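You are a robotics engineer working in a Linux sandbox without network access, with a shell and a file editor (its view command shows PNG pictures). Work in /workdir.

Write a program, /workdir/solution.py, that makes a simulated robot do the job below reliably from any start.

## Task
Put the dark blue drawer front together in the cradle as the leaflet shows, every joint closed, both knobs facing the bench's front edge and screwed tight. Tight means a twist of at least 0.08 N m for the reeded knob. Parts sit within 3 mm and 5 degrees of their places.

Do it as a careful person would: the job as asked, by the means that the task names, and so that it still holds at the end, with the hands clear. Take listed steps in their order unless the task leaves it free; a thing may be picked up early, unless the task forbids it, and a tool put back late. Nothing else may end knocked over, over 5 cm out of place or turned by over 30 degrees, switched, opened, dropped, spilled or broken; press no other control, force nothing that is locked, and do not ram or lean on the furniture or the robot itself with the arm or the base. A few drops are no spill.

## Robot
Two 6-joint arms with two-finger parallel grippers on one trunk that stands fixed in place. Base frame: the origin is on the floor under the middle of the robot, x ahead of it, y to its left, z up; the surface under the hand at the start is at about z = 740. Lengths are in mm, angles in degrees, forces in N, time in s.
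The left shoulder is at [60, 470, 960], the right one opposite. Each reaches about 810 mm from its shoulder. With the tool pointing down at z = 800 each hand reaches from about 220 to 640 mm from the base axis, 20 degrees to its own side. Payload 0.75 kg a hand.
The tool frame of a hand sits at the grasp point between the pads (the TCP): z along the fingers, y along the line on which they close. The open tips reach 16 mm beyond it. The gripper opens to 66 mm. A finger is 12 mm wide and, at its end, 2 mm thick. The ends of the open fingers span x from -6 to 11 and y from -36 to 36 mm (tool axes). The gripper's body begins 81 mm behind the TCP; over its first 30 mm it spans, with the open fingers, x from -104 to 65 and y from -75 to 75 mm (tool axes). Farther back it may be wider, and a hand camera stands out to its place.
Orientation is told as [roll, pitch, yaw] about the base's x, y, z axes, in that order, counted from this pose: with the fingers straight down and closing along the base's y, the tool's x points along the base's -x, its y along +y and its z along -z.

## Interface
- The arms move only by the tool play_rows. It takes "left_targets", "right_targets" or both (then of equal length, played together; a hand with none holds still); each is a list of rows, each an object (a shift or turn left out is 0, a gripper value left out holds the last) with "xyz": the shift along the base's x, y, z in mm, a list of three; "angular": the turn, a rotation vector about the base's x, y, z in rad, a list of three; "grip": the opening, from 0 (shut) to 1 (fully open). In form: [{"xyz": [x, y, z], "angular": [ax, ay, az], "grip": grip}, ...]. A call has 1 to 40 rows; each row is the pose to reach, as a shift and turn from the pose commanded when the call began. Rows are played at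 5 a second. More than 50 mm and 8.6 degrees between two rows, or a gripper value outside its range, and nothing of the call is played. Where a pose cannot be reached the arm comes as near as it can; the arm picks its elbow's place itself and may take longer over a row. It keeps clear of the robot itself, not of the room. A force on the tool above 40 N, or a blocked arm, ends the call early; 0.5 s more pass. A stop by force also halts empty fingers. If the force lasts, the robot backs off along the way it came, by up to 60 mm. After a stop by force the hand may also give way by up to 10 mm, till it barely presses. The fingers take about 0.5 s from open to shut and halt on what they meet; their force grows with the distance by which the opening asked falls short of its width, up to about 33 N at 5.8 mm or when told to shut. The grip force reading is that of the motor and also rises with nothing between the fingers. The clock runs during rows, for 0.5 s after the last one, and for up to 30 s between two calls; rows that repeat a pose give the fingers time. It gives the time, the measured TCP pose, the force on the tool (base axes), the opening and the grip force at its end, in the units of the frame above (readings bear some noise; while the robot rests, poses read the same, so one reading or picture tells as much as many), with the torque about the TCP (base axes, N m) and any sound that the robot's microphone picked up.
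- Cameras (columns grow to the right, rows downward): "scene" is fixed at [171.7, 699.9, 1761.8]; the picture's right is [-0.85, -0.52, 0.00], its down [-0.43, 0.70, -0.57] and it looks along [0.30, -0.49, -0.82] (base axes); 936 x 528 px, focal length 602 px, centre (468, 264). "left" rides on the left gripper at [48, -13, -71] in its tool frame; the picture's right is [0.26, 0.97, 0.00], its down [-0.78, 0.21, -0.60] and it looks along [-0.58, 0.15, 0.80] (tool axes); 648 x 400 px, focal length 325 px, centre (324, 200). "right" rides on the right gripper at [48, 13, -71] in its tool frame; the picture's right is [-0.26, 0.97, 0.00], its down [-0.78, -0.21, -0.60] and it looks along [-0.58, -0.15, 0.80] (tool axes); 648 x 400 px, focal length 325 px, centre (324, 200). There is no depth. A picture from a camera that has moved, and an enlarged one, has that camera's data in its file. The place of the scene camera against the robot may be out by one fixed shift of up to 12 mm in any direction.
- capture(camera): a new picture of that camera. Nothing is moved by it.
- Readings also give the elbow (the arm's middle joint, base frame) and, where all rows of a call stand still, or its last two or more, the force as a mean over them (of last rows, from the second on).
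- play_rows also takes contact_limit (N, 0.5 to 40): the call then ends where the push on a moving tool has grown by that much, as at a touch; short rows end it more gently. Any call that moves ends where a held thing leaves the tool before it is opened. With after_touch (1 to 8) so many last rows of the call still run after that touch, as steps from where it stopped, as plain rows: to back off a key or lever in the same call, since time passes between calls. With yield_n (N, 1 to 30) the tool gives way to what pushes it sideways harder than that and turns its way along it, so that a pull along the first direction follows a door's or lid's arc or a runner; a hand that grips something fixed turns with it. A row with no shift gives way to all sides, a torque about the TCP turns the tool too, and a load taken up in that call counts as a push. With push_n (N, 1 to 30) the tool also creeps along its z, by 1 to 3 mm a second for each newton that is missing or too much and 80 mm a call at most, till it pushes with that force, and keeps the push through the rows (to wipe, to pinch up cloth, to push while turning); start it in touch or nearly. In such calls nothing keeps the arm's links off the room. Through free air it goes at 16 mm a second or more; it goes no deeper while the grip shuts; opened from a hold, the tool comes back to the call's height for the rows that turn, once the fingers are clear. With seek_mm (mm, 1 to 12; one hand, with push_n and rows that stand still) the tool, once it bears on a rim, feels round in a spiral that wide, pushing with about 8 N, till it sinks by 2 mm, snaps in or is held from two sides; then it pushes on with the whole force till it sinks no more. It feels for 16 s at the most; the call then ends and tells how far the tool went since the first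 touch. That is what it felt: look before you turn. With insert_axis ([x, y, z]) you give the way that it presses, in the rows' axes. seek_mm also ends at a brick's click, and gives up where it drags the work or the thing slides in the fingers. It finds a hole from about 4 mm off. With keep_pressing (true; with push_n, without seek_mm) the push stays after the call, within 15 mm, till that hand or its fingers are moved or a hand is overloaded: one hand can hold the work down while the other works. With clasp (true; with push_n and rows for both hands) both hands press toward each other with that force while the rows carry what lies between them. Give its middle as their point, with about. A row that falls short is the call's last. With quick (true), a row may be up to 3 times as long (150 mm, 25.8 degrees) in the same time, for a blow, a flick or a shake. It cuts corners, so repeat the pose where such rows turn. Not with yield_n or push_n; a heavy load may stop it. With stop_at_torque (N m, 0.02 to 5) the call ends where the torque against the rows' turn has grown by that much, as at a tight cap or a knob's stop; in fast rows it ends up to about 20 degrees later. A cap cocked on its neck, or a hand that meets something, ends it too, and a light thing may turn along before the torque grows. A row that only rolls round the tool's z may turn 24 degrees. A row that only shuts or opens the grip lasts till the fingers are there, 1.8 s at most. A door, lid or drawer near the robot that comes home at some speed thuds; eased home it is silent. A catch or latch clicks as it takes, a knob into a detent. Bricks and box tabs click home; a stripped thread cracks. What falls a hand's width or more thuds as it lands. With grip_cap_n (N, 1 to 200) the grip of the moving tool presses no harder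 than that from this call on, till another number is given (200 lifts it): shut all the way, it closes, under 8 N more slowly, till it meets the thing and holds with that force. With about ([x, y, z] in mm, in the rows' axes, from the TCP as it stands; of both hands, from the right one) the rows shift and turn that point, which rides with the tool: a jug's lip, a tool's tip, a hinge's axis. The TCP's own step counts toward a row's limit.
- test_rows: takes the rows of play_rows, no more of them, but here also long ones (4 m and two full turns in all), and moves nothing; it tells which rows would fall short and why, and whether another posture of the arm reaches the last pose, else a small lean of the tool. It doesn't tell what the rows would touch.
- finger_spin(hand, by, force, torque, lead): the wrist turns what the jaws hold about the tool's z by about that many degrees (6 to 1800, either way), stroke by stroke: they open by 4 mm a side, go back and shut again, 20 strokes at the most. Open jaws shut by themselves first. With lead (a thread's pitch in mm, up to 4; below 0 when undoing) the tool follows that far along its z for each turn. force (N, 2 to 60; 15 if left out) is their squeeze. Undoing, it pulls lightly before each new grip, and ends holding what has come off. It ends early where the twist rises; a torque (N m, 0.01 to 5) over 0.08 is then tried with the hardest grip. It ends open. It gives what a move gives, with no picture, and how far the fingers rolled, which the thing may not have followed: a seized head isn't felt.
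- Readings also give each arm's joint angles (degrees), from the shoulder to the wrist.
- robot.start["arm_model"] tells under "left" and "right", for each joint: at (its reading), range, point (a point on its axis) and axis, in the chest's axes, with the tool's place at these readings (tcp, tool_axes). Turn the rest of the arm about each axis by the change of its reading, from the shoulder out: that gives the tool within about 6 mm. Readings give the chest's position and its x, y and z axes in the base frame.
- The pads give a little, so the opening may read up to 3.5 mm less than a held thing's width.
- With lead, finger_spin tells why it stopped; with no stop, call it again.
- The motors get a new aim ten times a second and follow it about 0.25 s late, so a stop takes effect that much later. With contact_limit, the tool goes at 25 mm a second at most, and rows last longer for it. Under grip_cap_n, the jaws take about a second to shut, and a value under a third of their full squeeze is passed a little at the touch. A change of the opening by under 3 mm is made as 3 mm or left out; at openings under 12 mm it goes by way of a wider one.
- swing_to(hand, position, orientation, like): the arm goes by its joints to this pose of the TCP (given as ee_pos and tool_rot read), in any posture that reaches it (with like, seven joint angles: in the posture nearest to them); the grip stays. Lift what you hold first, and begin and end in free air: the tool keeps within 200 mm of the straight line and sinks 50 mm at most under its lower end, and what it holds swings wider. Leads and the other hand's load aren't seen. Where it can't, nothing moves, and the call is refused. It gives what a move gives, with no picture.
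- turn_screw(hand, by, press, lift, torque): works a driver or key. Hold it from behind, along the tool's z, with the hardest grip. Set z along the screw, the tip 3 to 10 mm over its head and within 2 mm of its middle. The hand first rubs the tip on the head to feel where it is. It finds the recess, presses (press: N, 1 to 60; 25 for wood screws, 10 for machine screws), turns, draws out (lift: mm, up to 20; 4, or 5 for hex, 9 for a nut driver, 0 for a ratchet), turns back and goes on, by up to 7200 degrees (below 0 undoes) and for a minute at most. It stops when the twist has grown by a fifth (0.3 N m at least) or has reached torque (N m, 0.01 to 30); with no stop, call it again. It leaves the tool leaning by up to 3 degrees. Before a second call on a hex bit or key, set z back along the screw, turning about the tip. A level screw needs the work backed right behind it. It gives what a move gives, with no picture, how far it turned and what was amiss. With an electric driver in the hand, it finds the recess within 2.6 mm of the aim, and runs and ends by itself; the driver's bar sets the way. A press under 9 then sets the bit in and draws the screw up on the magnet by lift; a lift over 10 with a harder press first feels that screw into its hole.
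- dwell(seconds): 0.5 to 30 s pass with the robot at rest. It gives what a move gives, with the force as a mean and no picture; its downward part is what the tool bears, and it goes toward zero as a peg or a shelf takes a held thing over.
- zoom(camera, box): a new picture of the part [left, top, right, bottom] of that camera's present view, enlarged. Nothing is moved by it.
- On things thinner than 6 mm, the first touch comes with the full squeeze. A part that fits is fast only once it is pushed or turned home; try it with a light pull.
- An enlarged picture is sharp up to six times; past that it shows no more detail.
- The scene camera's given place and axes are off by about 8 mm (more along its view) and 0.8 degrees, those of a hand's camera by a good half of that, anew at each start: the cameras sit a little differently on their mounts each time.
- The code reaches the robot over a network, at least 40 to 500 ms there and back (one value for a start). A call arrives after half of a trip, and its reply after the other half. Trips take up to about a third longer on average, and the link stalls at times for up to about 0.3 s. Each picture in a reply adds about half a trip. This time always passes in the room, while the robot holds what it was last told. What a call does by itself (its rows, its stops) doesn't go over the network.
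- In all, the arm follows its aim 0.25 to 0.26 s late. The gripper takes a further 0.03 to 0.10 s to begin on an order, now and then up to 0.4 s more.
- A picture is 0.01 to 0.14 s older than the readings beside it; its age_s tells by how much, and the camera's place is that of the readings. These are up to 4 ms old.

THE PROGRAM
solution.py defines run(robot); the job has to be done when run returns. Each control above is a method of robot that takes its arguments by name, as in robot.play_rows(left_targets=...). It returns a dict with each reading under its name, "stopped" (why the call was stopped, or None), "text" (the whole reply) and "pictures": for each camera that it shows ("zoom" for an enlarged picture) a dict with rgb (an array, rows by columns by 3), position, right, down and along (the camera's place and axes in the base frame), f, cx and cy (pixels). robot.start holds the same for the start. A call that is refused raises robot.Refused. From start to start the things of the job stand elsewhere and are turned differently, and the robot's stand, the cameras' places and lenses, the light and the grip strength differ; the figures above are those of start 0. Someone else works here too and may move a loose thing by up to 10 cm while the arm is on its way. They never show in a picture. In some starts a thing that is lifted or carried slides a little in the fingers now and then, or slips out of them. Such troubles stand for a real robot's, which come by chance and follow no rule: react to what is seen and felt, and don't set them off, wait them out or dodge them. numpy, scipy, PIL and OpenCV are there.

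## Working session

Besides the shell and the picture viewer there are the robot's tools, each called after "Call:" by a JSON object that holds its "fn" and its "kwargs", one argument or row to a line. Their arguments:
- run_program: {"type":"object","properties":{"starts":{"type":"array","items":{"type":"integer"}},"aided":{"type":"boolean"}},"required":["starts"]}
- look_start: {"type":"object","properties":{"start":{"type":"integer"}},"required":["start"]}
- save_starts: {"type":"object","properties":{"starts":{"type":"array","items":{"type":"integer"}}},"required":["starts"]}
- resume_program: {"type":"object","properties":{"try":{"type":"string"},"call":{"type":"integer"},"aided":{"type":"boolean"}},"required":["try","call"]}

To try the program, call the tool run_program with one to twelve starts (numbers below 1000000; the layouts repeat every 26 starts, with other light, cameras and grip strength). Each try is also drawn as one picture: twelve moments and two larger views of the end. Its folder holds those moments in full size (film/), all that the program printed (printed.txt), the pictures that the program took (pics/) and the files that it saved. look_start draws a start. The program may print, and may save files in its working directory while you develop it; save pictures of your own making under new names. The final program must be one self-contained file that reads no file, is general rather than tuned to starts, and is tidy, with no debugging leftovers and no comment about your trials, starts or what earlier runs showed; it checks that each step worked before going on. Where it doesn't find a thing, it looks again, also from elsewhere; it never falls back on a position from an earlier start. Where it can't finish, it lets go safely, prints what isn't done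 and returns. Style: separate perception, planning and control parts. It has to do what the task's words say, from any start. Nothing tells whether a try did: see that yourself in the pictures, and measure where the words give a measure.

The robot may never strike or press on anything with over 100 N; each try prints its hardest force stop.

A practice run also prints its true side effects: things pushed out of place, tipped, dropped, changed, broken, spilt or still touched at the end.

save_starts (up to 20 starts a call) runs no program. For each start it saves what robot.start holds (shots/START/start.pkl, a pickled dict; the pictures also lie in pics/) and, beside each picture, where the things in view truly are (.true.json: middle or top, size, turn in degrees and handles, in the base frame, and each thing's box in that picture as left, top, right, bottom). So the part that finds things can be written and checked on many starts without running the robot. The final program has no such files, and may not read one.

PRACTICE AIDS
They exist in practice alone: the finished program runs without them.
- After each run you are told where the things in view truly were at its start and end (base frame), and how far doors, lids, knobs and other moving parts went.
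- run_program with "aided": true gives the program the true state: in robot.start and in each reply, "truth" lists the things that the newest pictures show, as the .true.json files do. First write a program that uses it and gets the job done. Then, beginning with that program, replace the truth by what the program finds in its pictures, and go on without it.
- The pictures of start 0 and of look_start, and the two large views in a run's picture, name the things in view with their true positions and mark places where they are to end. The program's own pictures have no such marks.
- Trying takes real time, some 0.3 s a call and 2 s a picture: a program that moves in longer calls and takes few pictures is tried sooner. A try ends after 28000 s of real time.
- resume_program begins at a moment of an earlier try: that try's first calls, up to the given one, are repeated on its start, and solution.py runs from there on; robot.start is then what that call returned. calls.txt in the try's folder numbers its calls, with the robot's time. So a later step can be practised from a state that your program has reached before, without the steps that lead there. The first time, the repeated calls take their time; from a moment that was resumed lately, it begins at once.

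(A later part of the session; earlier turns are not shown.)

```bash
cd /workdir && ls -la && wc -l dev/*.py && cat b.sh br.sh lg.sh
```

```text
total 196
drwxr-xr-x  9 agent agent   4096 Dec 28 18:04 .
drwxr-xr-x 22 root  root    4096 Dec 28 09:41 ..
-rwxr-xr-x  1 agent agent     44 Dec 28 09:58 b.sh
-rwxr-xr-x  1 agent agent    370 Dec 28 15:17 br.sh
drwxr-xr-x  2 agent agent   4096 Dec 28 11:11 dev
drwxr-xr-x  2 agent agent   4096 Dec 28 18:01 dev_018
drwxr-xr-x  2 agent agent   4096 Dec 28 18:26 exp
-rwxr-xr-x  1 agent agent    149 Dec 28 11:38 lg.sh
-rw-r--r--  1 agent agent    675 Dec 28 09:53 mont.py
drwxr-xr-x  2 agent agent   4096 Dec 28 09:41 pics
-rwxr-xr-x  1 agent agent    370 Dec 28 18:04 reg.sh
drwxr-xr-x 42 agent agent   4096 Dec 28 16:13 runs
drwxr-xr-x 28 agent agent   4096 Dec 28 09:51 shots
-rw-r--r--  1 agent agent 142745 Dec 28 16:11 solution.py
drwxr-xr-x  3 agent agent   4096 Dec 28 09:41 start0
   266 dev/a_geom.py
   126 dev/b_parts.py
   180 dev/c_edges.py
   288 dev/d_belief.py
   146 dev/e_search.py
   413 dev/f_scene.py
   580 dev/g_plan.py
   147 dev/h_drive.py
   235 dev/i_hands.py
   340 dev/j_skills.py
   189 dev/k_job.py
   174 dev/y_debug.py
     8 dev/z_run.py
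  3092 total
#!/bin/bash
cat "$@" > /workdir/solution.py
#!/bin/bash
# br.sh NNN: brief logs of a batch
for d in /workdir/runs/$1_start*; do echo "== $(basename $d)"; grep '^\[' $d/log.txt | grep "${G:-SETBACK\|PICK\|PASS\|LAY\|INSERT\|!\|GONE\|survey\|TIGHT\|PRESS\|INSPECT\|END\|CRASH}" | sed -E 's/ at\[.*\] cost/ c/; s/ q \[[^]]*\]//; s/(survey tied [0-9]+ of [0-9]+).*(\[[^]]*\] [0-9]+s)/\1 \2/' | cut -c1-${W:-200}; done
#!/bin/bash
# lg.sh dir [pattern]: the log without tracebacks
grep -v '^ \|^$\|^<' /workdir/runs/$1/log.txt | grep -v checkpoint | cut -c1-${W:-170}
```

```bash
cd /workdir && cat dev/a_geom.py dev/b_parts.py
```

```text
"""Puts a frame-and-panel drawer front together in its cradle and screws both knobs on.

The file has five parts: geometry, the models of things and robot, perception, planning and
control. Lengths are in mm and angles in radians; a pose is a 4 x 4 matrix.
"""
import os

os.environ.setdefault("OPENBLAS_NUM_THREADS", "1")

import functools
import itertools

import cv2
import numpy as np
from scipy.spatial import ConvexHull
from scipy.spatial.distance import cdist

cv2.setNumThreads(1)

# ======================================================================================
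# Geometry
# ======================================================================================

DEG = np.pi / 180
EX, EY, EZ = np.eye(3)


def unit(v):
    v = np.asarray(v, float)
    return v / np.linalg.norm(v, axis=-1, keepdims=True)


def cross(a, b):
    a, b = np.asarray(a), np.asarray(b)
    i, j = [1, 2, 0], [2, 0, 1]
    return a[..., i] * b[..., j] - a[..., j] * b[..., i]


def rot_x(a):
    c, s = np.cos(a), np.sin(a)
    return np.array([[1, 0, 0], [0, c, -s], [0, s, c]])


def rot_y(a):
    c, s = np.cos(a), np.sin(a)
    return np.array([[c, 0, s], [0, 1, 0], [-s, 0, c]])


def rot_z(a):
    c, s = np.cos(a), np.sin(a)
    return np.array([[c, -s, 0], [s, c, 0], [0, 0, 1]])


def rotation(vector):
    return cv2.Rodrigues(np.array(vector, float))[0]


def rotation_vector(R):
    if np.trace(R) < -0.9:
        return cv2.Rodrigues(np.array(R))[0].ravel()
    v = np.array([R[2, 1] - R[1, 2], R[0, 2] - R[2, 0], R[1, 0] - R[0, 1]]) / 2
    sine = np.linalg.norm(v)
    return v if sine < 1e-9 else v * np.arctan2(sine, (np.trace(R) - 1) / 2) / sine


def pose(R=None, p=(0, 0, 0)):
    T = np.eye(4)
    if R is not None:
        T[:3, :3] = R
    T[:3, 3] = p
    return T


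def inverse(T):
    return pose(T[:3, :3].T, -T[:3, :3].T @ T[:3, 3])


def apply(T, points):
    return np.asarray(points) @ T[:3, :3].T + T[:3, 3]


def shifted(T, by):
    """The pose T, shifted along the axes that it is given in."""
    return pose(T[:3, :3], T[:3, 3] + by)


def axes_from(z, y):
    """The rotation with this z axis whose y axis is nearest to y."""
    z = unit(z)
    x = unit(cross(y, z))
    return np.array([x, cross(z, x), z]).T


def gap(A, B):
    """The distance and the angle between two poses."""
    cosine = (np.trace(A[:3, :3].T @ B[:3, :3]) - 1) / 2
    return np.linalg.norm(A[:3, 3] - B[:3, 3]), np.arccos(np.clip(cosine, -1, 1))


def blend(A, B, t):
    turn = rotation(t * rotation_vector(B[:3, :3] @ A[:3, :3].T))
    return pose(turn @ A[:3, :3], A[:3, 3] + t * (B[:3, 3] - A[:3, 3]))


def best_fit(points, targets, weights):
    """The rigid move that brings some points nearest to their targets."""
    a, b = (np.average(p, 0, weights) for p in (points, targets))
    U, _, V = np.linalg.svd(((targets - b).T * weights) @ (points - a))
    R = U @ np.diag([1, 1, np.linalg.det(U @ V)]) @ V
    return pose(R, b - R @ a)


def twists(T):
    """Columns: the twists (turn, shift of the origin) of turning about and shifting along T's axes."""
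    R, p = T[:3, :3], T[:3, 3]
    J = np.zeros((6, 6))
    J[:3, :3] = J[3:, 3:] = R
    J[3:, :3] = cross(p, R.T).T
    return J


class Solid:
    """A convex body: the hull of some points, with the material that it shows."""

    def __init__(self, points, material, creases=()):
        self.points, self.material = np.asarray(points, float), material
        hull = ConvexHull(self.points)
        _, first, face = np.unique(np.round(hull.equations, 5) + 0.0, axis=0, return_index=True,
                                   return_inverse=True)
        face = face.ravel()
        self.planes = hull.equations[first]
        self.edges = np.array([(*np.delete(corners, k), face[t], face[other])
                               for t, corners in enumerate(hull.simplices)
                               for k, other in enumerate(hull.neighbors[t]) if face[t] < face[other]])
        self.creases = creases
        self.centre = (self.points.min(0) + self.points.max(0)) / 2
        self.radius = np.linalg.norm(self.points - self.centre, axis=1).max()


def box(size, centre=(0, 0, 0), material=None, bevel=0.0):
    """A box with bevelled edges; its creases run along the middles of the bevels."""
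    half, centre = np.array(size) / 2, np.array(centre, float)
    signs = np.array(list(itertools.product((-1, 1), repeat=3)))
    if not bevel:
        return Solid(signs * half + centre, material)
    points = np.vstack([signs * (half - bevel * (1 - axis)) for axis in np.eye(3)]) + centre
    creases = []
    for (a, b, c), s, t in itertools.product(((EX, EY, EZ), (EY, EZ, EX), (EZ, EX, EY)), (-1, 1), (-1, 1)):
        middle = centre + (s * b + t * c) * (half - bevel / 2)
        reach = a * (half - bevel)
        creases.append((middle - reach, middle + reach, s * b, t * c))
    return Solid(points, material, creases)


def turned(profile, material, sides=24, rims=()):
    """A body of revolution from (radius, height) pairs, with its top toward -x; the pairs numbered in rims are creases."""
    def ring(radius, height, phase):
        a = (np.arange(sides) + phase) * 2 * np.pi / sides
        return np.c_[np.full(sides, -height), radius * np.cos(a), radius * np.sin(a)]

    slopes = unit(np.diff([*profile, (0, profile[-1][1])], axis=0))
    creases = [crease for k in rims for crease in zip(ring(*profile[k], 0), ring(*profile[k], 1),
                                                      *(ring(up, -out, 0.5) for out, up in slopes[k - 1:k + 1]))]
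    return Solid(np.vstack([ring(*pair, 0) for pair in profile]), material, creases)


class Shape:
    """Solids that move together. The first `sharp` of them are exact enough to be measured by."""

    def __init__(self, solids, sharp=None):
        self.solids = solids
        self.points = np.vstack([s.points for s in solids])
        rows = []
        for k, s in enumerate(solids[:sharp]):
            for i, j, a, b in s.edges:
                rows.append(np.r_[s.points[i], s.points[j], s.planes[a, :3], s.planes[b, :3], k, 0])
            rows += [np.r_[np.concatenate(crease), k, 1] for crease in s.creases]
        rows = np.array(rows).reshape(-1, 14)
        self.starts, self.ends, self.normal_a, self.normal_b = np.split(rows[:, :12], 4, axis=1)
        self.owner, self.is_crease = rows[:, 12].astype(int), rows[:, 13] > 0
        self.glossy = solids[0].material == PAINT


# ======================================================================================
# Models: the robot
# ======================================================================================

SIDE = {"left": -1, "right": 1}
UPPER_ARM, ELBOW_OFFSET, FOREARM, HAND_LENGTH = 305.85, 11.23 * DEG, 300.0, 199.7
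JOINT_LOW = np.array([-175, -104, 2, -175, -105, -175]) * DEG
JOINT_HIGH = np.array([175, 70, 178, 175, 126, 175]) * DEG
TOOL_DOWN = np.diag([-1.0, 1.0, -1.0])
FULL_OPENING, HARDEST_GRIP = 66.0, 200


def other(hand):
    return "left" if hand == "right" else "right"


def shoulder(hand):
    return np.array([60.0, -470.0 * SIDE[hand], 960.0])


class Posture:
    """An arm at the joint angles q: its elbow, wrist, tool pose and joint axes."""

    def __init__(self, hand, q):
        s = SIDE[hand]
        heading = rot_z(s * q[0])
        upper = heading @ rot_y(q[1] + ELBOW_OFFSET)
        fore = heading @ rot_y(q[1] + q[2])
        rolled = fore @ rot_z(s * q[3])
        tool = rolled @ rot_y(q[4]) @ rot_z(s * q[5])
        self.hand, self.q, self.shoulder = hand, q, shoulder(hand)
        self.elbow = self.shoulder + UPPER_ARM * upper[:, 2]
        self.wrist = self.elbow + FOREARM * fore[:, 2]
        self.tool = pose(tool, self.wrist + HAND_LENGTH * tool[:, 2])
        self.upper_frame, self.fore_frame = pose(upper, self.shoulder), pose(rolled, self.elbow)
        self.axes = np.array([s * EZ, heading[:, 1], heading[:, 1], s * fore[:, 2], rolled[:, 1], s * tool[:, 2]])
        self.pivots = np.array([self.shoulder, self.shoulder, self.elbow, self.wrist, self.wrist, self.wrist])

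    def twists(self):
        return np.hstack([self.axes, cross(self.pivots, self.axes)]).T

    def weight_torques(self, load=0.0, load_at=(0, 0, 0)):
        """What the arm's weight and a load (kg, at a point in tool axes) ask of each joint, in N m."""
        masses = ((0.8, (self.shoulder + self.elbow) / 2, 2),
                  (0.75, 0.45 * self.elbow + 0.55 * self.wrist, 3),
                  (0.75, apply(self.tool, (-8, 0, -120)), 6),
                  (load, apply(self.tool, load_at), 6))
        torques = np.zeros(6)
        for mass, centre, joints in masses:
            torques[:joints] -= 9.81e-3 * mass * cross(self.axes, centre - self.pivots)[:joints, 2]
        return torques


def joint_angles(hand, tool):
    """The joint angles for a tool pose, elbow up and wrist unflipped; None if it is too far."""
    s = SIDE[hand]
    w = tool[:3, 3] - HAND_LENGTH * tool[:3, 2] - shoulder(hand)
    d = np.sqrt(w @ w)
    if not 60 < d < UPPER_ARM + FOREARM - 0.01:
        return None
    heading = np.arctan2(w[1], w[0])
    lift = (np.arctan2(np.hypot(w[0], w[1]), w[2]) - ELBOW_OFFSET
            - np.arccos((UPPER_ARM ** 2 + d * d - FOREARM ** 2) / (2 * UPPER_ARM * d)))
    bend = np.arccos((d * d - UPPER_ARM ** 2 - FOREARM ** 2) / (2 * UPPER_ARM * FOREARM)) + ELBOW_OFFSET
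    M = (rot_z(heading) @ rot_y(lift + bend)).T @ tool[:3, :3]
    return np.array([s * heading, lift, bend, s * np.arctan2(M[1, 2], M[0, 2]),
                     np.arccos(min(1.0, max(-1.0, M[2, 2]))), s * np.arctan2(M[2, 1], -M[2, 0])])


def tool_reading(reply, hand):
    roll, pitch, yaw = np.array(reply[hand + "_tool_rot"]) * DEG
    return pose(rot_z(yaw) @ rot_y(pitch) @ rot_x(roll) @ TOOL_DOWN, reply[hand + "_ee_pos"])


def camera_reading(picture):
    return pose(axes_from(picture["along"], picture["down"]), picture["position"])


def nominal_mount(hand):
    """Where the hand's camera should sit in tool axes."""
    s = SIDE[hand]
    return pose(axes_from((-0.5761, -0.1529 * s, 0.803), (-0.7761, -0.206 * s, -0.596)), (47.8, 13.0 * s, -71.0))


# ======================================================================================
# Models: what things look like
# ======================================================================================

PAINT, WOOD, PLY, BENCH, BRASS, STEEL, ROBOT, GREEN, UNKNOWN = range(9)


def contrast_table():
    """Weights of the relative change in brightness, warmth and green on passing from one material to another."""
    table = np.zeros((9, 9, 3))
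    pairs = {(PAINT, BENCH): (0.37, 0.58, 0.1), (PAINT, PLY): (0.38, 0.71, 0.14), (PAINT, WOOD): (0.2, 1.0, 0.22),
             (PAINT, BRASS): (0.06, 0.72, 0.64), (PAINT, STEEL): (0.36, 1.23, 0.35), (PAINT, GREEN): (0.33, 0.46, 0.81),
             (PAINT, ROBOT): (0.16, 2.07, 0.37), (PAINT, UNKNOWN): (0.27, 0.84, 0.42),
             (WOOD, BENCH): (-0.08, -1.82, -1.1), (WOOD, PLY): (0.13, -2.09, 0.36), (PLY, BENCH): (-0.67, -3.47, -2.05),
             (BRASS, BENCH): (-0.04, -0.97, 0), (BRASS, PLY): (0, -1.0, 0), (STEEL, PLY): (0.4, 1.0, 0),
             (ROBOT, BENCH): (0.5, 0, 0), (ROBOT, PLY): (0.5, 0.1, 0), (ROBOT, WOOD): (0.41, 1.23, 0.27),
             (ROBOT, BRASS): (-0.04, 1.59, -1.22), (ROBOT, UNKNOWN): (0.5, 0, 0)}
    for (a, b), weights in pairs.items():
        table[a, b], table[b, a] = weights, -np.array(weights)
    return table


CONTRAST = contrast_table()


# ======================================================================================
# Models: the parts. Their axes are those of the finished front: x to its back, y to the left, z up.
# ======================================================================================

BENCH_Z, BENCH_FRONT = 740.0, 270.0
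PLATE, RAIL_HEIGHT, UPRIGHT_HEIGHT, TENON, GROOVE = 12.0, 45.0, 100.0, 20.0, 10.0
STILE_Y, PANEL_Y, STUD, THREAD, KNOB_WIDTH = 157.5, 78.75, 12.0, 5.0, 30.0
HALF_TURN_X, HALF_TURN_Y, HALF_TURN_Z = (pose(np.diag(2 * axis - 1)) for axis in np.eye(3))
FACE_UP, FACE_DOWN = rot_y(np.pi / 2), rot_y(-np.pi / 2)


class Kind:
    """A kind of thing: its shape, its mass in kg, the turns that leave it the same and the attitudes it can rest in."""

    def __init__(self, name, solids, mass=0.0, symmetries=(), rests=(FACE_UP,)):
        self.name, self.shape, self.mass, self.rests = name, Shape(solids), mass, rests
        self.symmetries = [np.eye(4), *symmetries]
        self.blocks = [(s.centre, np.ptp(s.points, axis=0) / 2) for s in solids]
        self.probes = np.vstack([surface_points(*block) for block in self.blocks])


def surface_points(centre, half, spacing=24):
    """Points all over a box."""
    ticks = [np.linspace(-h, h, int(2 * h / spacing) + 2) for h in half]
    grid = np.array(list(itertools.product(*ticks)))
    return centre + grid[(np.abs(grid) >= half - 1e-9).any(1)]


def upright(name, low, high, symmetries):
    """A stile or muntin whose tenons reach from y = low to high. A stile's groove is on its +y side."""
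    tenons = [box((7.8, high - low, TENON + 4), (0, (low + high) / 2, s * 58), WOOD, 1.2) for s in (-1, 1)]
    body = box((20, 45, UPRIGHT_HEIGHT), material=PAINT, bevel=1.2)
    return Kind(name, [body] + tenons, 0.055, symmetries, (FACE_UP, FACE_DOWN))


def cradle_solids():
    solids = [box((80, 410, PLATE), (0, 0, PLATE / 2), PLY, 1.8)]
    for s in (-1, 1):
        solids.append(box((60.5, 19.6, 26), (0, s * 190.4, 21), WOOD, 1.8))
        solids += [box((20, 70, 26), (t * 20.5, s * 125, 21), WOOD, 1.8) for t in (-1, 1)]
    return solids


RAIL = Kind("rail", [box((20, 360, RAIL_HEIGHT), material=PAINT, bevel=1.2)], 0.17, [HALF_TURN_Z],
            (FACE_UP, FACE_DOWN, np.eye(3), rot_x(np.pi)))
STILE = upright("stile", -15.5, 12.5, [HALF_TURN_Y])
MUNTIN = upright("muntin", -12.5, 12.5, [HALF_TURN_X, HALF_TURN_Y, HALF_TURN_Z])
PANEL = Kind("panel", [box((8, 130, 118), material=PAINT, bevel=1.1), turned([(2.5, 4), (2.5, 4 + STUD)], STEEL, 12)],
             0.075, [HALF_TURN_X])
KNOB = Kind("knob", [turned([(6.5, 14.5), (13.5, 16), (15.3, 19), (15.3, 24.8), (12.2, 28.9)], BRASS, rims=(3, 4)),
                     turned([(11, 0), (11, 3), (6.5, 5)], BRASS), turned([(6.5, 5), (6.5, 14.5)], BRASS)],
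            0.04, [pose(rot_x(turn * DEG)) for turn in range(30, 360, 30)])
CRADLE = Kind("cradle", cradle_solids())
BENCH_TOP = Shape([box((700, 1900, 30), (BENCH_FRONT + 365, 0, BENCH_Z - 15), BENCH),
                   box((15, 1900, 30), (BENCH_FRONT + 7.5, 0, BENCH_Z - 15), GREEN)], 0)


# ======================================================================================
# Models: the robot's body
# ======================================================================================


def finger_shape(side):
    """A finger in tool axes, shut. Only its blade is exact."""
    def section(back, thickness):
        return [(x, side * y, 16 - back) for x in (-1.5 - 0.35 * back, 8.5 + 0.211 * back)
                for y in (0.095 * back, thickness)]

    blade = section(0, 1.26) + section(44.1, 19.43) + section(64, 25.36)
    bulge = [(16.8 + 10.65 * np.cos(a), side * y, -50.1 + 10.65 * np.sin(a))
             for a in np.arange(-90, 60, 20) * DEG for y in (6.3 - np.sin(a), 25.1)]
    bulge += [(x, side * y, -35.7) for x in (0, 19) for y in (4.9, 22.1)] + [(0, side * 25.1, -60.8)]
    return Shape([Solid(blade, ROBOT), Solid(bulge, ROBOT), box((40, 35, 28), (0, side * 24.5, -67), ROBOT)], 1)


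def finger_probes(side):
    """Points on the outline of a finger."""
    return np.array([(x, side * y, 16 - back) for back in (0, 8, 18, 30, 44, 58, 70)
                     for x in (-1.5 - 0.37 * back, 3.5, 8.5 + (0.22 if back < 50 else 0.3) * back)
                     for y in (0.095 * back, min(2 + 0.41 * back, 30))])


def hand_spheres(hand):
    """Rows of centre (tool axes) and radius that cover a hand behind its fingers."""
    y = 13 * SIDE[hand]
    return np.array([(0, k * 27, -88, 24) for k in range(-2, 3)]
                    + [(0, 0, z, 42) for z in (-125, -155, -185)]
                    + [(-84, 0, -110, 29), (-52, 0, -120, 24), (54, y, -79, 15), (34, y, -88, 11)], float)


FINGERS = {side: finger_shape(side) for side in (-1, 1)}
FINGER_PROBES = {side: finger_probes(side) for side in (-1, 1)}
HAND_SPHERES = {hand: hand_spheres(hand) for hand in SIDE}
HAND_BODY = Shape([box((46, 156, 30), (0, 0, -93), ROBOT), box((76, 96, 140), (0, 0, -165), ROBOT),
                   box((84, 52, 62), (-72, 0, -113), ROBOT), box((46, 50, 18), (44, 0, -89), ROBOT)], 0)
FOREARM_BODY = Shape([box((90, 104, 400), (0, 0, 130), ROBOT)], 0)
UPPER_ARM_BODY = Shape([box((110, 100, 400), (-30, 0, 140), ROBOT)], 0)
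PLATFORM = (np.array([-80, 0, 415.0]), np.array([255, 700, 415.0]))
ROBOT_BASE = Shape([box(2 * PLATFORM[1], PLATFORM[0], ROBOT)]
                   + [box((170, 170, 180), shoulder(hand) - 50 * EZ, ROBOT) for hand in SIDE], 0)
```

```bash
cd /workdir && cat dev/c_edges.py dev/d_belief.py
```

```text
# ======================================================================================
# Perception: pictures, and the edges that a model should show in them
# ======================================================================================


class Picture:
    """A picture as brightness, warmth (red less blue) and green, in units of the bench's brightness."""

    def __init__(self, raw, balance=None):
        rgb = raw["rgb"].astype(np.float32)
        sparse = rgb[::4, ::4].reshape(-1, 3)
        level = sparse.mean(1)
        if balance is None:
            light = sparse[(level >= np.percentile(level, 75)) & (sparse.max(1) < 252)]
            balance = np.median(light / light.mean(1, keepdims=True), axis=0) if len(light) else np.ones(3)
        self.balance = balance
        mix = np.array([[1 / 3, 1 / 3, 1 / 3], [1, 0, -1], [-0.5, 1, -0.5]]) / balance
        mix /= max(np.percentile(level, 90), 110)
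        self.channels = cv2.GaussianBlur(cv2.transform(rgb, mix.astype(np.float32)), (0, 0), 0.7)
        self.f, self.centre = raw["f"], np.array([raw["cx"], raw["cy"]]) - 0.5
        self.size = np.array(rgb.shape[1::-1])

    def pixels(self, camera, points):
        """Where points appear for a camera pose, and their depths."""
        local = (np.asarray(points) - camera[:3, 3]) @ camera[:3, :3]
        return self.f * local[..., :2] / np.maximum(local[..., 2:], 1e-3) + self.centre, local[..., 2]

    def rays(self, camera, pixels):
        """The lines of sight through pixels, scaled to a depth of 1."""
        flat = (pixels - self.centre) / self.f
        return np.concatenate([flat, np.ones_like(flat[..., :1])], axis=-1) @ camera[:3, :3].T

    def shows(self, pixels, margin=0):
        return np.all((pixels >= margin) & (pixels <= self.size - 1 - margin), axis=-1)

    def read(self, pixels):
        return cv2.remap(self.channels, pixels.astype(np.float32), None, cv2.INTER_LINEAR,
                         borderMode=cv2.BORDER_REPLICATE)


def first_hits(eye, rays, placed):
    """For rays from the eye: the depth, body number, solid number and material of what each meets first."""
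    depth = np.full(len(rays), np.inf)
    body, part, material = np.full((3, len(rays)), -1)
    directions = unit(rays)
    for b, (T, shape) in enumerate(placed):
        origin = (eye - T[:3, 3]) @ T[:3, :3]
        local = None
        for k, solid in enumerate(shape.solids):
            to_centre = T[:3, :3] @ (solid.centre - origin)
            beyond = to_centre @ to_centre - solid.radius ** 2
            near = np.flatnonzero(directions @ to_centre > (np.sqrt(beyond) if beyond > 0 else -np.inf))
            if not len(near):
                continue
            if local is None:
                local = rays @ T[:3, :3]
            slope = solid.planes[:, :3] @ local[near].T
            slope[slope == 0] = 1e-12
            t = -(solid.planes[:, :3] @ origin + solid.planes[:, 3])[:, None] / slope
            enter = np.where(slope < 0, t, -np.inf).max(0)
            hit = (enter < np.where(slope > 0, t, np.inf).min(0)) & (enter > 0) & (enter < depth[near])
            near = near[hit]
            depth[near], body[near], part[near], material[near] = enter[hit], b, k, solid.material
    return depth, body, part, material


class Edges:
    """Points on the visible edges of some bodies in one picture, and what the picture shows across them."""

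    CANDIDATES = 3

    def __init__(self, picture, camera, placed, wanted, spacing):
        self.picture = picture
        rows = np.vstack([np.zeros((0, 12))] + [self._sample(camera, *placed[b], b, spacing) for b in wanted])
        self.local, points, tangents = rows[:, 0:3], rows[:, 3:6], rows[:, 6:9]
        self.body, solid, crease = rows[:, 9].astype(int), rows[:, 10].astype(int), rows[:, 11] > 0
        self.pixels, self.depth = picture.pixels(camera, points)
        along = unit(picture.pixels(camera, points + 0.1 * tangents)[0] - self.pixels)
        self.normal = np.c_[along[:, 1], -along[:, 0]]
        keep = self._classify(camera, placed, points, solid, crease)
        for name in ("local", "body", "pixels", "depth", "normal", "weights", "blur", "firm", "sure"):
            setattr(self, name, getattr(self, name)[keep])

    def _sample(self, camera, T, shape, number, spacing):
        """Rows of local point, point, tangent, body, solid and crease flag, evenly spaced in the picture."""
        picture = self.picture
        relative = inverse(camera) @ T
        sight = unit(inverse(relative)[:3, 3] - (shape.starts + shape.ends) / 2)
        a, b = (sight * shape.normal_a).sum(1), (sight * shape.normal_b).sum(1)
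        shown = np.where((a > b)[:, None], shape.normal_a, shape.normal_b)
        mirroring = (np.abs(shown).max(1) > 0.999) & (np.maximum(a, b) < 0.17) & (np.maximum(a, b) > 0.03) & shape.glossy
        chosen = np.flatnonzero(np.where(shape.is_crease, np.minimum(a, b) > 0.08, (a * b < 0) & ~mirroring))
        flip = np.sign((cross(shape.normal_a + shape.normal_b, shape.ends - shape.starts) * -sight).sum(1))[chosen]
        start, end = shape.starts[chosen], shape.ends[chosen]
        p, q = apply(relative, start), apply(relative, end)
        low, high = -picture.centre / picture.f, (picture.size - 1 - picture.centre) / picture.f
        walls = np.array([[1, 0, -low[0]], [0, 1, -low[1]], [-1, 0, high[0]], [0, -1, high[1]]])
        dp, dq = p @ walls.T, q @ walls.T
        crossing = dp / np.where(dp == dq, 1e-12, dp - dq)
        t0, t1 = np.where(dp < 0, crossing, 0).max(1), np.where(dq < 0, crossing, 1).min(1)
        inside = (t0 < t1) & ~((dp < 0) & (dq < 0)).any(1)
        p, q = p + t0[:, None] * (q - p), p + t1[:, None] * (q - p)
        zp, zq = np.maximum(p[:, 2], 1e-3), np.maximum(q[:, 2], 1e-3)
        length = picture.f * np.linalg.norm(p[:, :2] / zp[:, None] - q[:, :2] / zq[:, None], axis=1)
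        count = np.where(inside, length / spacing + (chosen * 0.618) % 1, 0).astype(int)
        edge = np.repeat(np.arange(len(count)), count)
        s = (np.arange(len(edge)) - np.repeat(np.cumsum(count) - count, count) + 0.5) / count[edge]
        s = s * zp[edge] / (s * zp[edge] + (1 - s) * zq[edge])
        span = (end - start)[edge]
        local = start[edge] + (t0[edge] + s * (t1 - t0)[edge])[:, None] * span
        tangents = unit(span) @ T[:3, :3].T * np.where(flip[edge] < 0, -1, 1)[:, None]
        return np.c_[local, apply(T, local), tangents, np.full(len(edge), number),
                     shape.owner[chosen][edge], shape.is_crease[chosen][edge]]

    def _classify(self, camera, placed, points, solid, crease):
        """Finds what lies on both sides of each point, and from that the change of colour to expect."""
        n = len(points)
        side = np.vstack([self.pixels - 1.5 * self.normal, self.pixels + 3.0 * self.normal])
        depth, body, part, material = first_hits(camera[:3, 3], self.picture.rays(camera, side), placed)
        own = (body == np.tile(self.body, 2)) & (part == np.tile(solid, 2))
        inner, outer, behind = material[:n], material[n:], depth[n:] - self.depth
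        slack = 2 + 8 * self.depth / self.picture.f
        keep = own[:n] & self.picture.shows(self.pixels, 3) & np.where(crease, own[n:], behind > -slack)
        keep &= crease | (inner != outer) | (behind > 5)
        self.weights = CONTRAST[inner, outer]
        self.firm = self.weights.any(1) | (crease & (inner == BRASS))
        keep &= self.firm | np.isin(inner, (PAINT, WOOD))
        self.blur = np.where(self.firm, np.where(inner == BRASS, 0.15, 0.08), np.where(crease, 0.5, 0.3))
        self.blur[(behind < slack) & ~crease] = 0.4
        self.sure = self.firm & (outer != ROBOT) & ~((outer == WOOD) & (behind < 45)) & ((inner != ROBOT) | (outer != PAINT))
        return keep

    def strength(self, change, level):
        """How well changes of colour about some levels (one row of each for each point) agree with the expected ones."""
        light = level[..., :1] + 0.08
        change = change / light
        change[..., 1:] -= change[..., :1] * level[..., 1:] / light
        expected = np.einsum("nkc,nc->nk", change, self.weights)
        return np.where(self.weights.any(1)[:, None], expected, np.hypot(0.6 * change[..., 0], change[..., 1]))

    def agreement(self, shifts, width):
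        """How well all points together lie on edges of some width, for each column of their shifts."""
        places, half = self.pixels[:, None] + shifts, self.normal[:, None] * width
        outer, inner = self.picture.read(places + half), self.picture.read(places - half)
        return np.clip(self.strength(outer - inner, (outer + inner) / 2), 0, np.where(self.firm, 0.3, 0.1)[:, None]).sum(0)

    def search(self, reach, spacing):
        """Finds the clearest few edges within reach (pixels) along each point's normal."""
        steps = np.arange(-reach - 4, reach + 5)
        line = self.pixels[:, None] + steps[:, None] * self.normal[:, None]
        along = (self.normal[:, ::-1] * (1, -1))[:, None] * min(spacing / 4, 2.0)
        profile = sum(self.picture.read(line + k * along) for k in (-1, 0, 1)) / 3
        response = self.strength(profile[:, 4:-2] - profile[:, 2:-4], (profile[:, 6:] + profile[:, :-6]) / 2)
        before, here, after = response[:, :-2], response[:, 1:-1], response[:, 2:]
        peak = (here >= before) & (here > after) & (here > 0.04) & self.picture.shows(line[:, 4:-4], 1)
        score = np.where(peak, here, 0)
        best = np.argsort(-score, axis=1)[:, :self.CANDIDATES]
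        fraction = 0.5 * (after - before) / np.maximum(2 * here - before - after, 1e-6)
        self.offsets = np.take_along_axis(steps[4:-4] + np.clip(fraction, -0.5, 0.5), best, 1)
        score = np.take_along_axis(score, best, 1)
        self.scores = np.minimum(score / 0.14, 1) * score / np.maximum(score[:, :1], 1e-6)

    def linearise(self, camera, poses):
        """Each point's shift in the picture since it was sampled, and the twist rates of both its coordinates."""
        points = np.zeros_like(self.local)
        for b in np.unique(self.body):
            points[self.body == b] = apply(poses[b], self.local[self.body == b])
        pixels, depth = self.picture.pixels(camera, points)
        flat = (pixels - self.picture.centre) / self.picture.f
        rate = (camera[:3, :2].T - flat[:, :, None] * camera[:3, 2]) * (self.picture.f / depth)[:, None, None]
        return pixels - self.pixels, np.concatenate([cross(points[:, None], rate), rate], axis=-1)

    def misfit(self, shift, tolerance):
        """The way from each point to its likeliest edge, in pixels, and how far that edge is trusted."""
        ways = self.offsets - (shift * self.normal).sum(1)[:, None]
        trust = self.scores / (1 + (ways / tolerance[:, None]) ** 2) ** 2
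        best = trust.argmax(1)[:, None]
        return np.take_along_axis(ways, best, 1)[:, 0], np.take_along_axis(trust, best, 1)[:, 0]


# ======================================================================================
# Perception: the joint estimate of all poses and of the robot's own errors
# ======================================================================================


def as_root(sigma):
    """A root of a covariance, from standard deviations or as it is given."""
    return np.diag(sigma) if np.ndim(sigma) == 1 else sigma


def spread(turn, shift, axes=np.eye(3)):
    """A root of a pose's covariance, from its deviations (degrees and mm) about and along some axes."""
    root = np.zeros((6, 6))
    root[:3, :3], root[3:, 3:] = axes * np.multiply(turn, DEG), axes * shift
    return root


class Belief:
    """Named values (poses or vectors) with one covariance. A pose varies by a turn and shift in its own axes."""

    def __init__(self):
        self.values, self.slots, self.cov = {}, {}, np.zeros((0, 0))

    def put(self, name, value, sigma):
        """Sets a value that owes nothing to the others."""
        self.drop(name)
        root = as_root(sigma)
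        n, size = len(self.cov), len(root)
        self.values[name], self.slots[name] = value, slice(n, n + size)
        self.cov = np.pad(self.cov, (0, size))
        self.cov[n:, n:] = root @ root.T

    def drop(self, name):
        if name in self.slots:
            gone = self.slots.pop(name)
            size = gone.stop - gone.start
            del self.values[name]
            self.cov = np.delete(np.delete(self.cov, gone, 0), gone, 1)
            self.slots = {key: slice(s.start - size, s.stop - size) if s.start > gone.start else s
                          for key, s in self.slots.items()}

    def loosen(self, name, sigma):
        root = as_root(sigma)
        self.cov[self.slots[name], self.slots[name]] += root @ root.T

    def loosen_together(self, changes):
        """Adds one doubt that changes several named values at once."""
        column = np.zeros(len(self.cov))
        for name, change in changes.items():
            column[self.slots[name]] = change
        self.cov = self.cov + np.outer(column, column)

    def turn(self, name, by):
        """Gives a pose other axes of its own."""
        slot, change = self.slots[name], twists(inverse(by))
        self.values[name] = self.values[name] @ by
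        self.cov[slot, :] = change @ self.cov[slot, :]
        self.cov[:, slot] = self.cov[:, slot] @ change.T

    def fade(self, name, keep, sigma):
        """Keeps only a share of what is known of a vector that is otherwise as uncertain as sigma."""
        slot = self.slots[name]
        self.values[name] = keep * self.values[name]
        self.cov[slot, :] *= keep[:, None]
        self.cov[:, slot] *= keep
        self.loosen(name, sigma * np.sqrt(1 - keep ** 2))

    def varied(self, step):
        values = {}
        for name, value in self.values.items():
            part = step[self.slots[name]]
            values[name] = value + part if value.ndim == 1 else value @ pose(rotation(part[:3]), part[3:])
        return values

    def state(self):
        return dict(self.values), dict(self.slots), self.cov.copy()

    def restore(self, state):
        self.values, self.slots, self.cov = dict(state[0]), dict(state[1]), state[2].copy()

    def locate(self, frame, values=None, known=None):
        """A frame's pose, and its twist for a change of each of the belief's numbers."""
        known = {} if known is None else known
        if frame not in known:
            if frame is None:
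                known[frame] = np.eye(4), np.zeros((6, len(self.cov)))
            else:
                values = values or self.values
                known[frame] = frame.place(values, self.slots, *self.locate(frame.parent, values, known))
        return known[frame]

    def pose(self, frame):
        return self.locate(frame)[0]

    def relative(self, frame, against):
        """A frame's pose in another, and the rates of its turn about and shift along its own axes."""
        (T, J), (base, base_rates) = self.locate(frame), self.locate(against)
        return inverse(base) @ T, np.linalg.solve(twists(T), J - base_rates)

    def doubt(self, frame, against=None):
        """The covariance of a frame's pose in another."""
        rates = self.relative(frame, against)[1]
        return rates @ self.cov @ rates.T

    def observe(self, frame, against, measured, sigma):
        """Takes in a measurement of a frame's pose in another."""
        T, rates = self.relative(frame, against)
        error = inverse(T) @ measured
        gain = self.cov @ rates.T @ np.linalg.inv(rates @ self.cov @ rates.T + as_root(sigma) @ as_root(sigma).T)
        self.values = self.varied(gain @ np.r_[rotation_vector(error[:3, :3]), error[:3, 3]])
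        self.cov = self.cov - gain @ rates @ self.cov
        self.cov = (self.cov + self.cov.T) / 2


class Frame:
    """A frame that stands in its parent (None: the base) at a pose of the belief."""

    def __init__(self, name, parent=None):
        self.name, self.parent = name, parent

    def place(self, values, slots, T, J):
        T, J = T @ values[self.name], J.copy()
        J[:, slots[self.name]] += twists(T)
        return T, J


class Fixed:
    """A frame at a known pose in its parent."""

    def __init__(self, T, parent=None):
        self.T, self.parent = T, parent

    def place(self, values, slots, T, J):
        return T @ self.T, J


class ToolFrame:
    """The true tool frame of an arm at some joint readings.

    The arm's errors are offsets and give of the joints and a shift of the shoulder; `play` names
    the small errors of the joints that change with every move.
    """

    ERRORS = np.r_[np.array([0.9, 0.5, 0.5, 2.6, 0.8, 1.4]) * DEG, np.array([0.05, 0.12, 0.5, 0.4]) * DEG, 3, 3, 3]
    PLAY = np.array([0.06, 0.06, 0.08, 0.14, 0.08, 0.14]) * DEG
    parent = None

    def __init__(self, hand, play, q, torques):
        self.hand, self.play, self.q, self.torques = hand, play, q, torques

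    def slack(self, values, torques):
        """How far the joints truly are from their readings."""
        errors = values[self.hand]
        return errors[:6] + np.r_[0, errors[6:10], 0] * torques + values[self.play]

    def place(self, values, slots, T, J):
        posture = Posture(self.hand, self.q + self.slack(values, self.torques))
        rates, J = posture.twists(), J.copy()
        J[:, slots[self.hand]] = np.c_[rates, (rates * self.torques)[:, 1:5], np.eye(6)[:, 3:]]
        J[:, slots[self.play]] = rates
        return shifted(posture.tool, values[self.hand][10:]), J


class View:
    """A picture with its camera's frame and the (frame, shape) pairs of all that may show in it."""

    def __init__(self, picture, camera, bodies):
        self.picture, self.camera, self.bodies = picture, camera, bodies

    def with_bodies(self, bodies):
        return View(self.picture, self.camera, self.bodies + bodies)


class Fit:
    """Moves the belief till the edges of the wanted frames lie on the edges in the views."""

    INDEPENDENT_POINTS = 30

    def __init__(self, belief, views, wanted, spacing=9):
        self.belief, self.views, self.wanted, self.spacing = belief, views, wanted, spacing
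        self.prior = np.linalg.inv(belief.cov)
        self.root = np.linalg.cholesky(belief.cov)
        self.step = np.zeros(len(belief.cov))
        self.information = self.prior
        self.counts = {frame: np.zeros(2) for frame in wanted}

    def run(self, sweep=True):
        self._sample()
        if sweep and self._sweep([[0, 1, 2]], 50):
            self._sample()
            self._sweep([[k] for k in range(6)], 97)
            self._sample()
        for reach, tolerances in ((8, (4.0, 2.5, 1.5)), (4, (1.2, 0.8, 0.7))):
            if reach == 4:
                self._sample()
            for edges in self.edges:
                edges.search(reach, self.spacing)
            for tolerance in tolerances:
                self._descend(tolerance)
        return self

    def support(self, frame):
        """The share of a frame's expected strong edge points that were found in place, and their number."""
        found, expected = self.counts[frame]
        return found / max(expected, 1), expected

    def surprise(self):
        return np.sqrt(self.step @ self.prior @ self.step)

    def accept(self):
        self.belief.values = self.belief.varied(self.step)
        cov = np.linalg.inv(self.information)
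        self.belief.cov = (cov + cov.T) / 2

    def _placed(self):
        values, known = self.belief.varied(self.step), {}
        return lambda frame: self.belief.locate(frame, values, known)

    def _sample(self):
        locate = self._placed()
        self.seen, self.edges = [], []
        for view in self.views:
            wanted = [b for b, (frame, _) in enumerate(view.bodies) if frame in self.wanted]
            placed = [(locate(frame)[0], shape) for frame, shape in view.bodies]
            edges = Edges(view.picture, locate(view.camera)[0], placed, wanted, self.spacing)
            if len(edges.body):
                self.seen.append(view)
                self.edges.append(edges)

    def _linearise(self, view, edges, locate):
        numbers = np.unique(edges.body)
        camera, camera_rate = locate(view.camera)
        shift, rates = edges.linearise(camera, {b: locate(view.bodies[b][0])[0] for b in numbers})
        return shift, rates, {b: locate(view.bodies[b][0])[1] - camera_rate for b in numbers}

    def _sweep(self, groups, percentile):
        """Tries a grid along each group of the belief's most telling doubts; False if they are too small for that.

        A grid is fine enough for the given percentile of the points.
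        """
        locate, movers = self._placed(), []
        for view, edges in zip(self.seen, self.edges):
            _, rates, relative = self._linearise(view, edges, locate)
            mover = np.zeros((len(rates), 2, len(self.step)))
            for b, J in relative.items():
                mover[edges.body == b] = rates[edges.body == b] @ (J @ self.root)
            movers.append(mover)
        if sum(map(len, movers)) < 6:
            return False
        across = np.vstack([np.einsum("nc,nck->nk", e.normal, m) for e, m in zip(self.edges, movers)])
        modes = np.linalg.svd(across, full_matrices=False)[2][:6]
        moves = np.abs(across @ modes.T)
        sizes = np.maximum(np.percentile(moves, percentile, axis=0), np.sqrt((moves ** 2).mean(0))) + 1e-6
        if sizes.max() < 2:
            return False
        start, best = modes @ np.linalg.solve(self.root, self.step), np.zeros(6)
        for group in groups:
            pitch = max(1.5, (np.prod(np.maximum(6 * sizes[group], 2)) / 2500) ** (1 / len(group)))
            ticks = [np.arange(-int(3 * s / pitch), int(3 * s / pitch) + 1) * pitch / s if k in group else [best[k]]
                     for k, s in enumerate(sizes)]
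            grid = np.array(list(itertools.product(*ticks)))
            grid = grid[(grid[:, group] ** 2).sum(1) < 10]
            score = sum(edges.agreement(np.einsum("nck,gk->ngc", mover @ modes.T, grid), 0.8 + pitch * 0.8)
                        for edges, mover in zip(self.edges, movers))
            best = grid[np.argmax(score / len(across) - 0.002 * ((grid + start) ** 2).sum(1))]
        self.step = self.step + self.root @ (best @ modes)
        return True

    def _descend(self, tolerance):
        locate = self._placed()
        information, pull = self.prior.copy(), -self.prior @ self.step
        self.counts = {frame: np.zeros(2) for frame in self.wanted}
        for view, edges in zip(self.seen, self.edges):
            shift, rates, relative = self._linearise(view, edges, locate)
            rows = np.einsum("nc,nck->nk", edges.normal, rates)
            noise = np.hypot(0.4, edges.blur * edges.picture.f / edges.depth)
            ways, trust = edges.misfit(shift, np.hypot(tolerance, 2 * noise))
            weight = trust / noise ** 2
            for b, J in relative.items():
                own = edges.body == b
                weighted = rows[own].T * weight[own] * min(1, self.INDEPENDENT_POINTS / own.sum())
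                information += J.T @ (weighted @ rows[own]) @ J
                pull += J.T @ (weighted @ ways[own])
                self.counts[view.bodies[b][0]] += (trust[own & edges.sure] > 0.2).sum(), (own & edges.sure).sum()
        self.information = information
        self.step = self.step + np.linalg.solve(information, pull)
```

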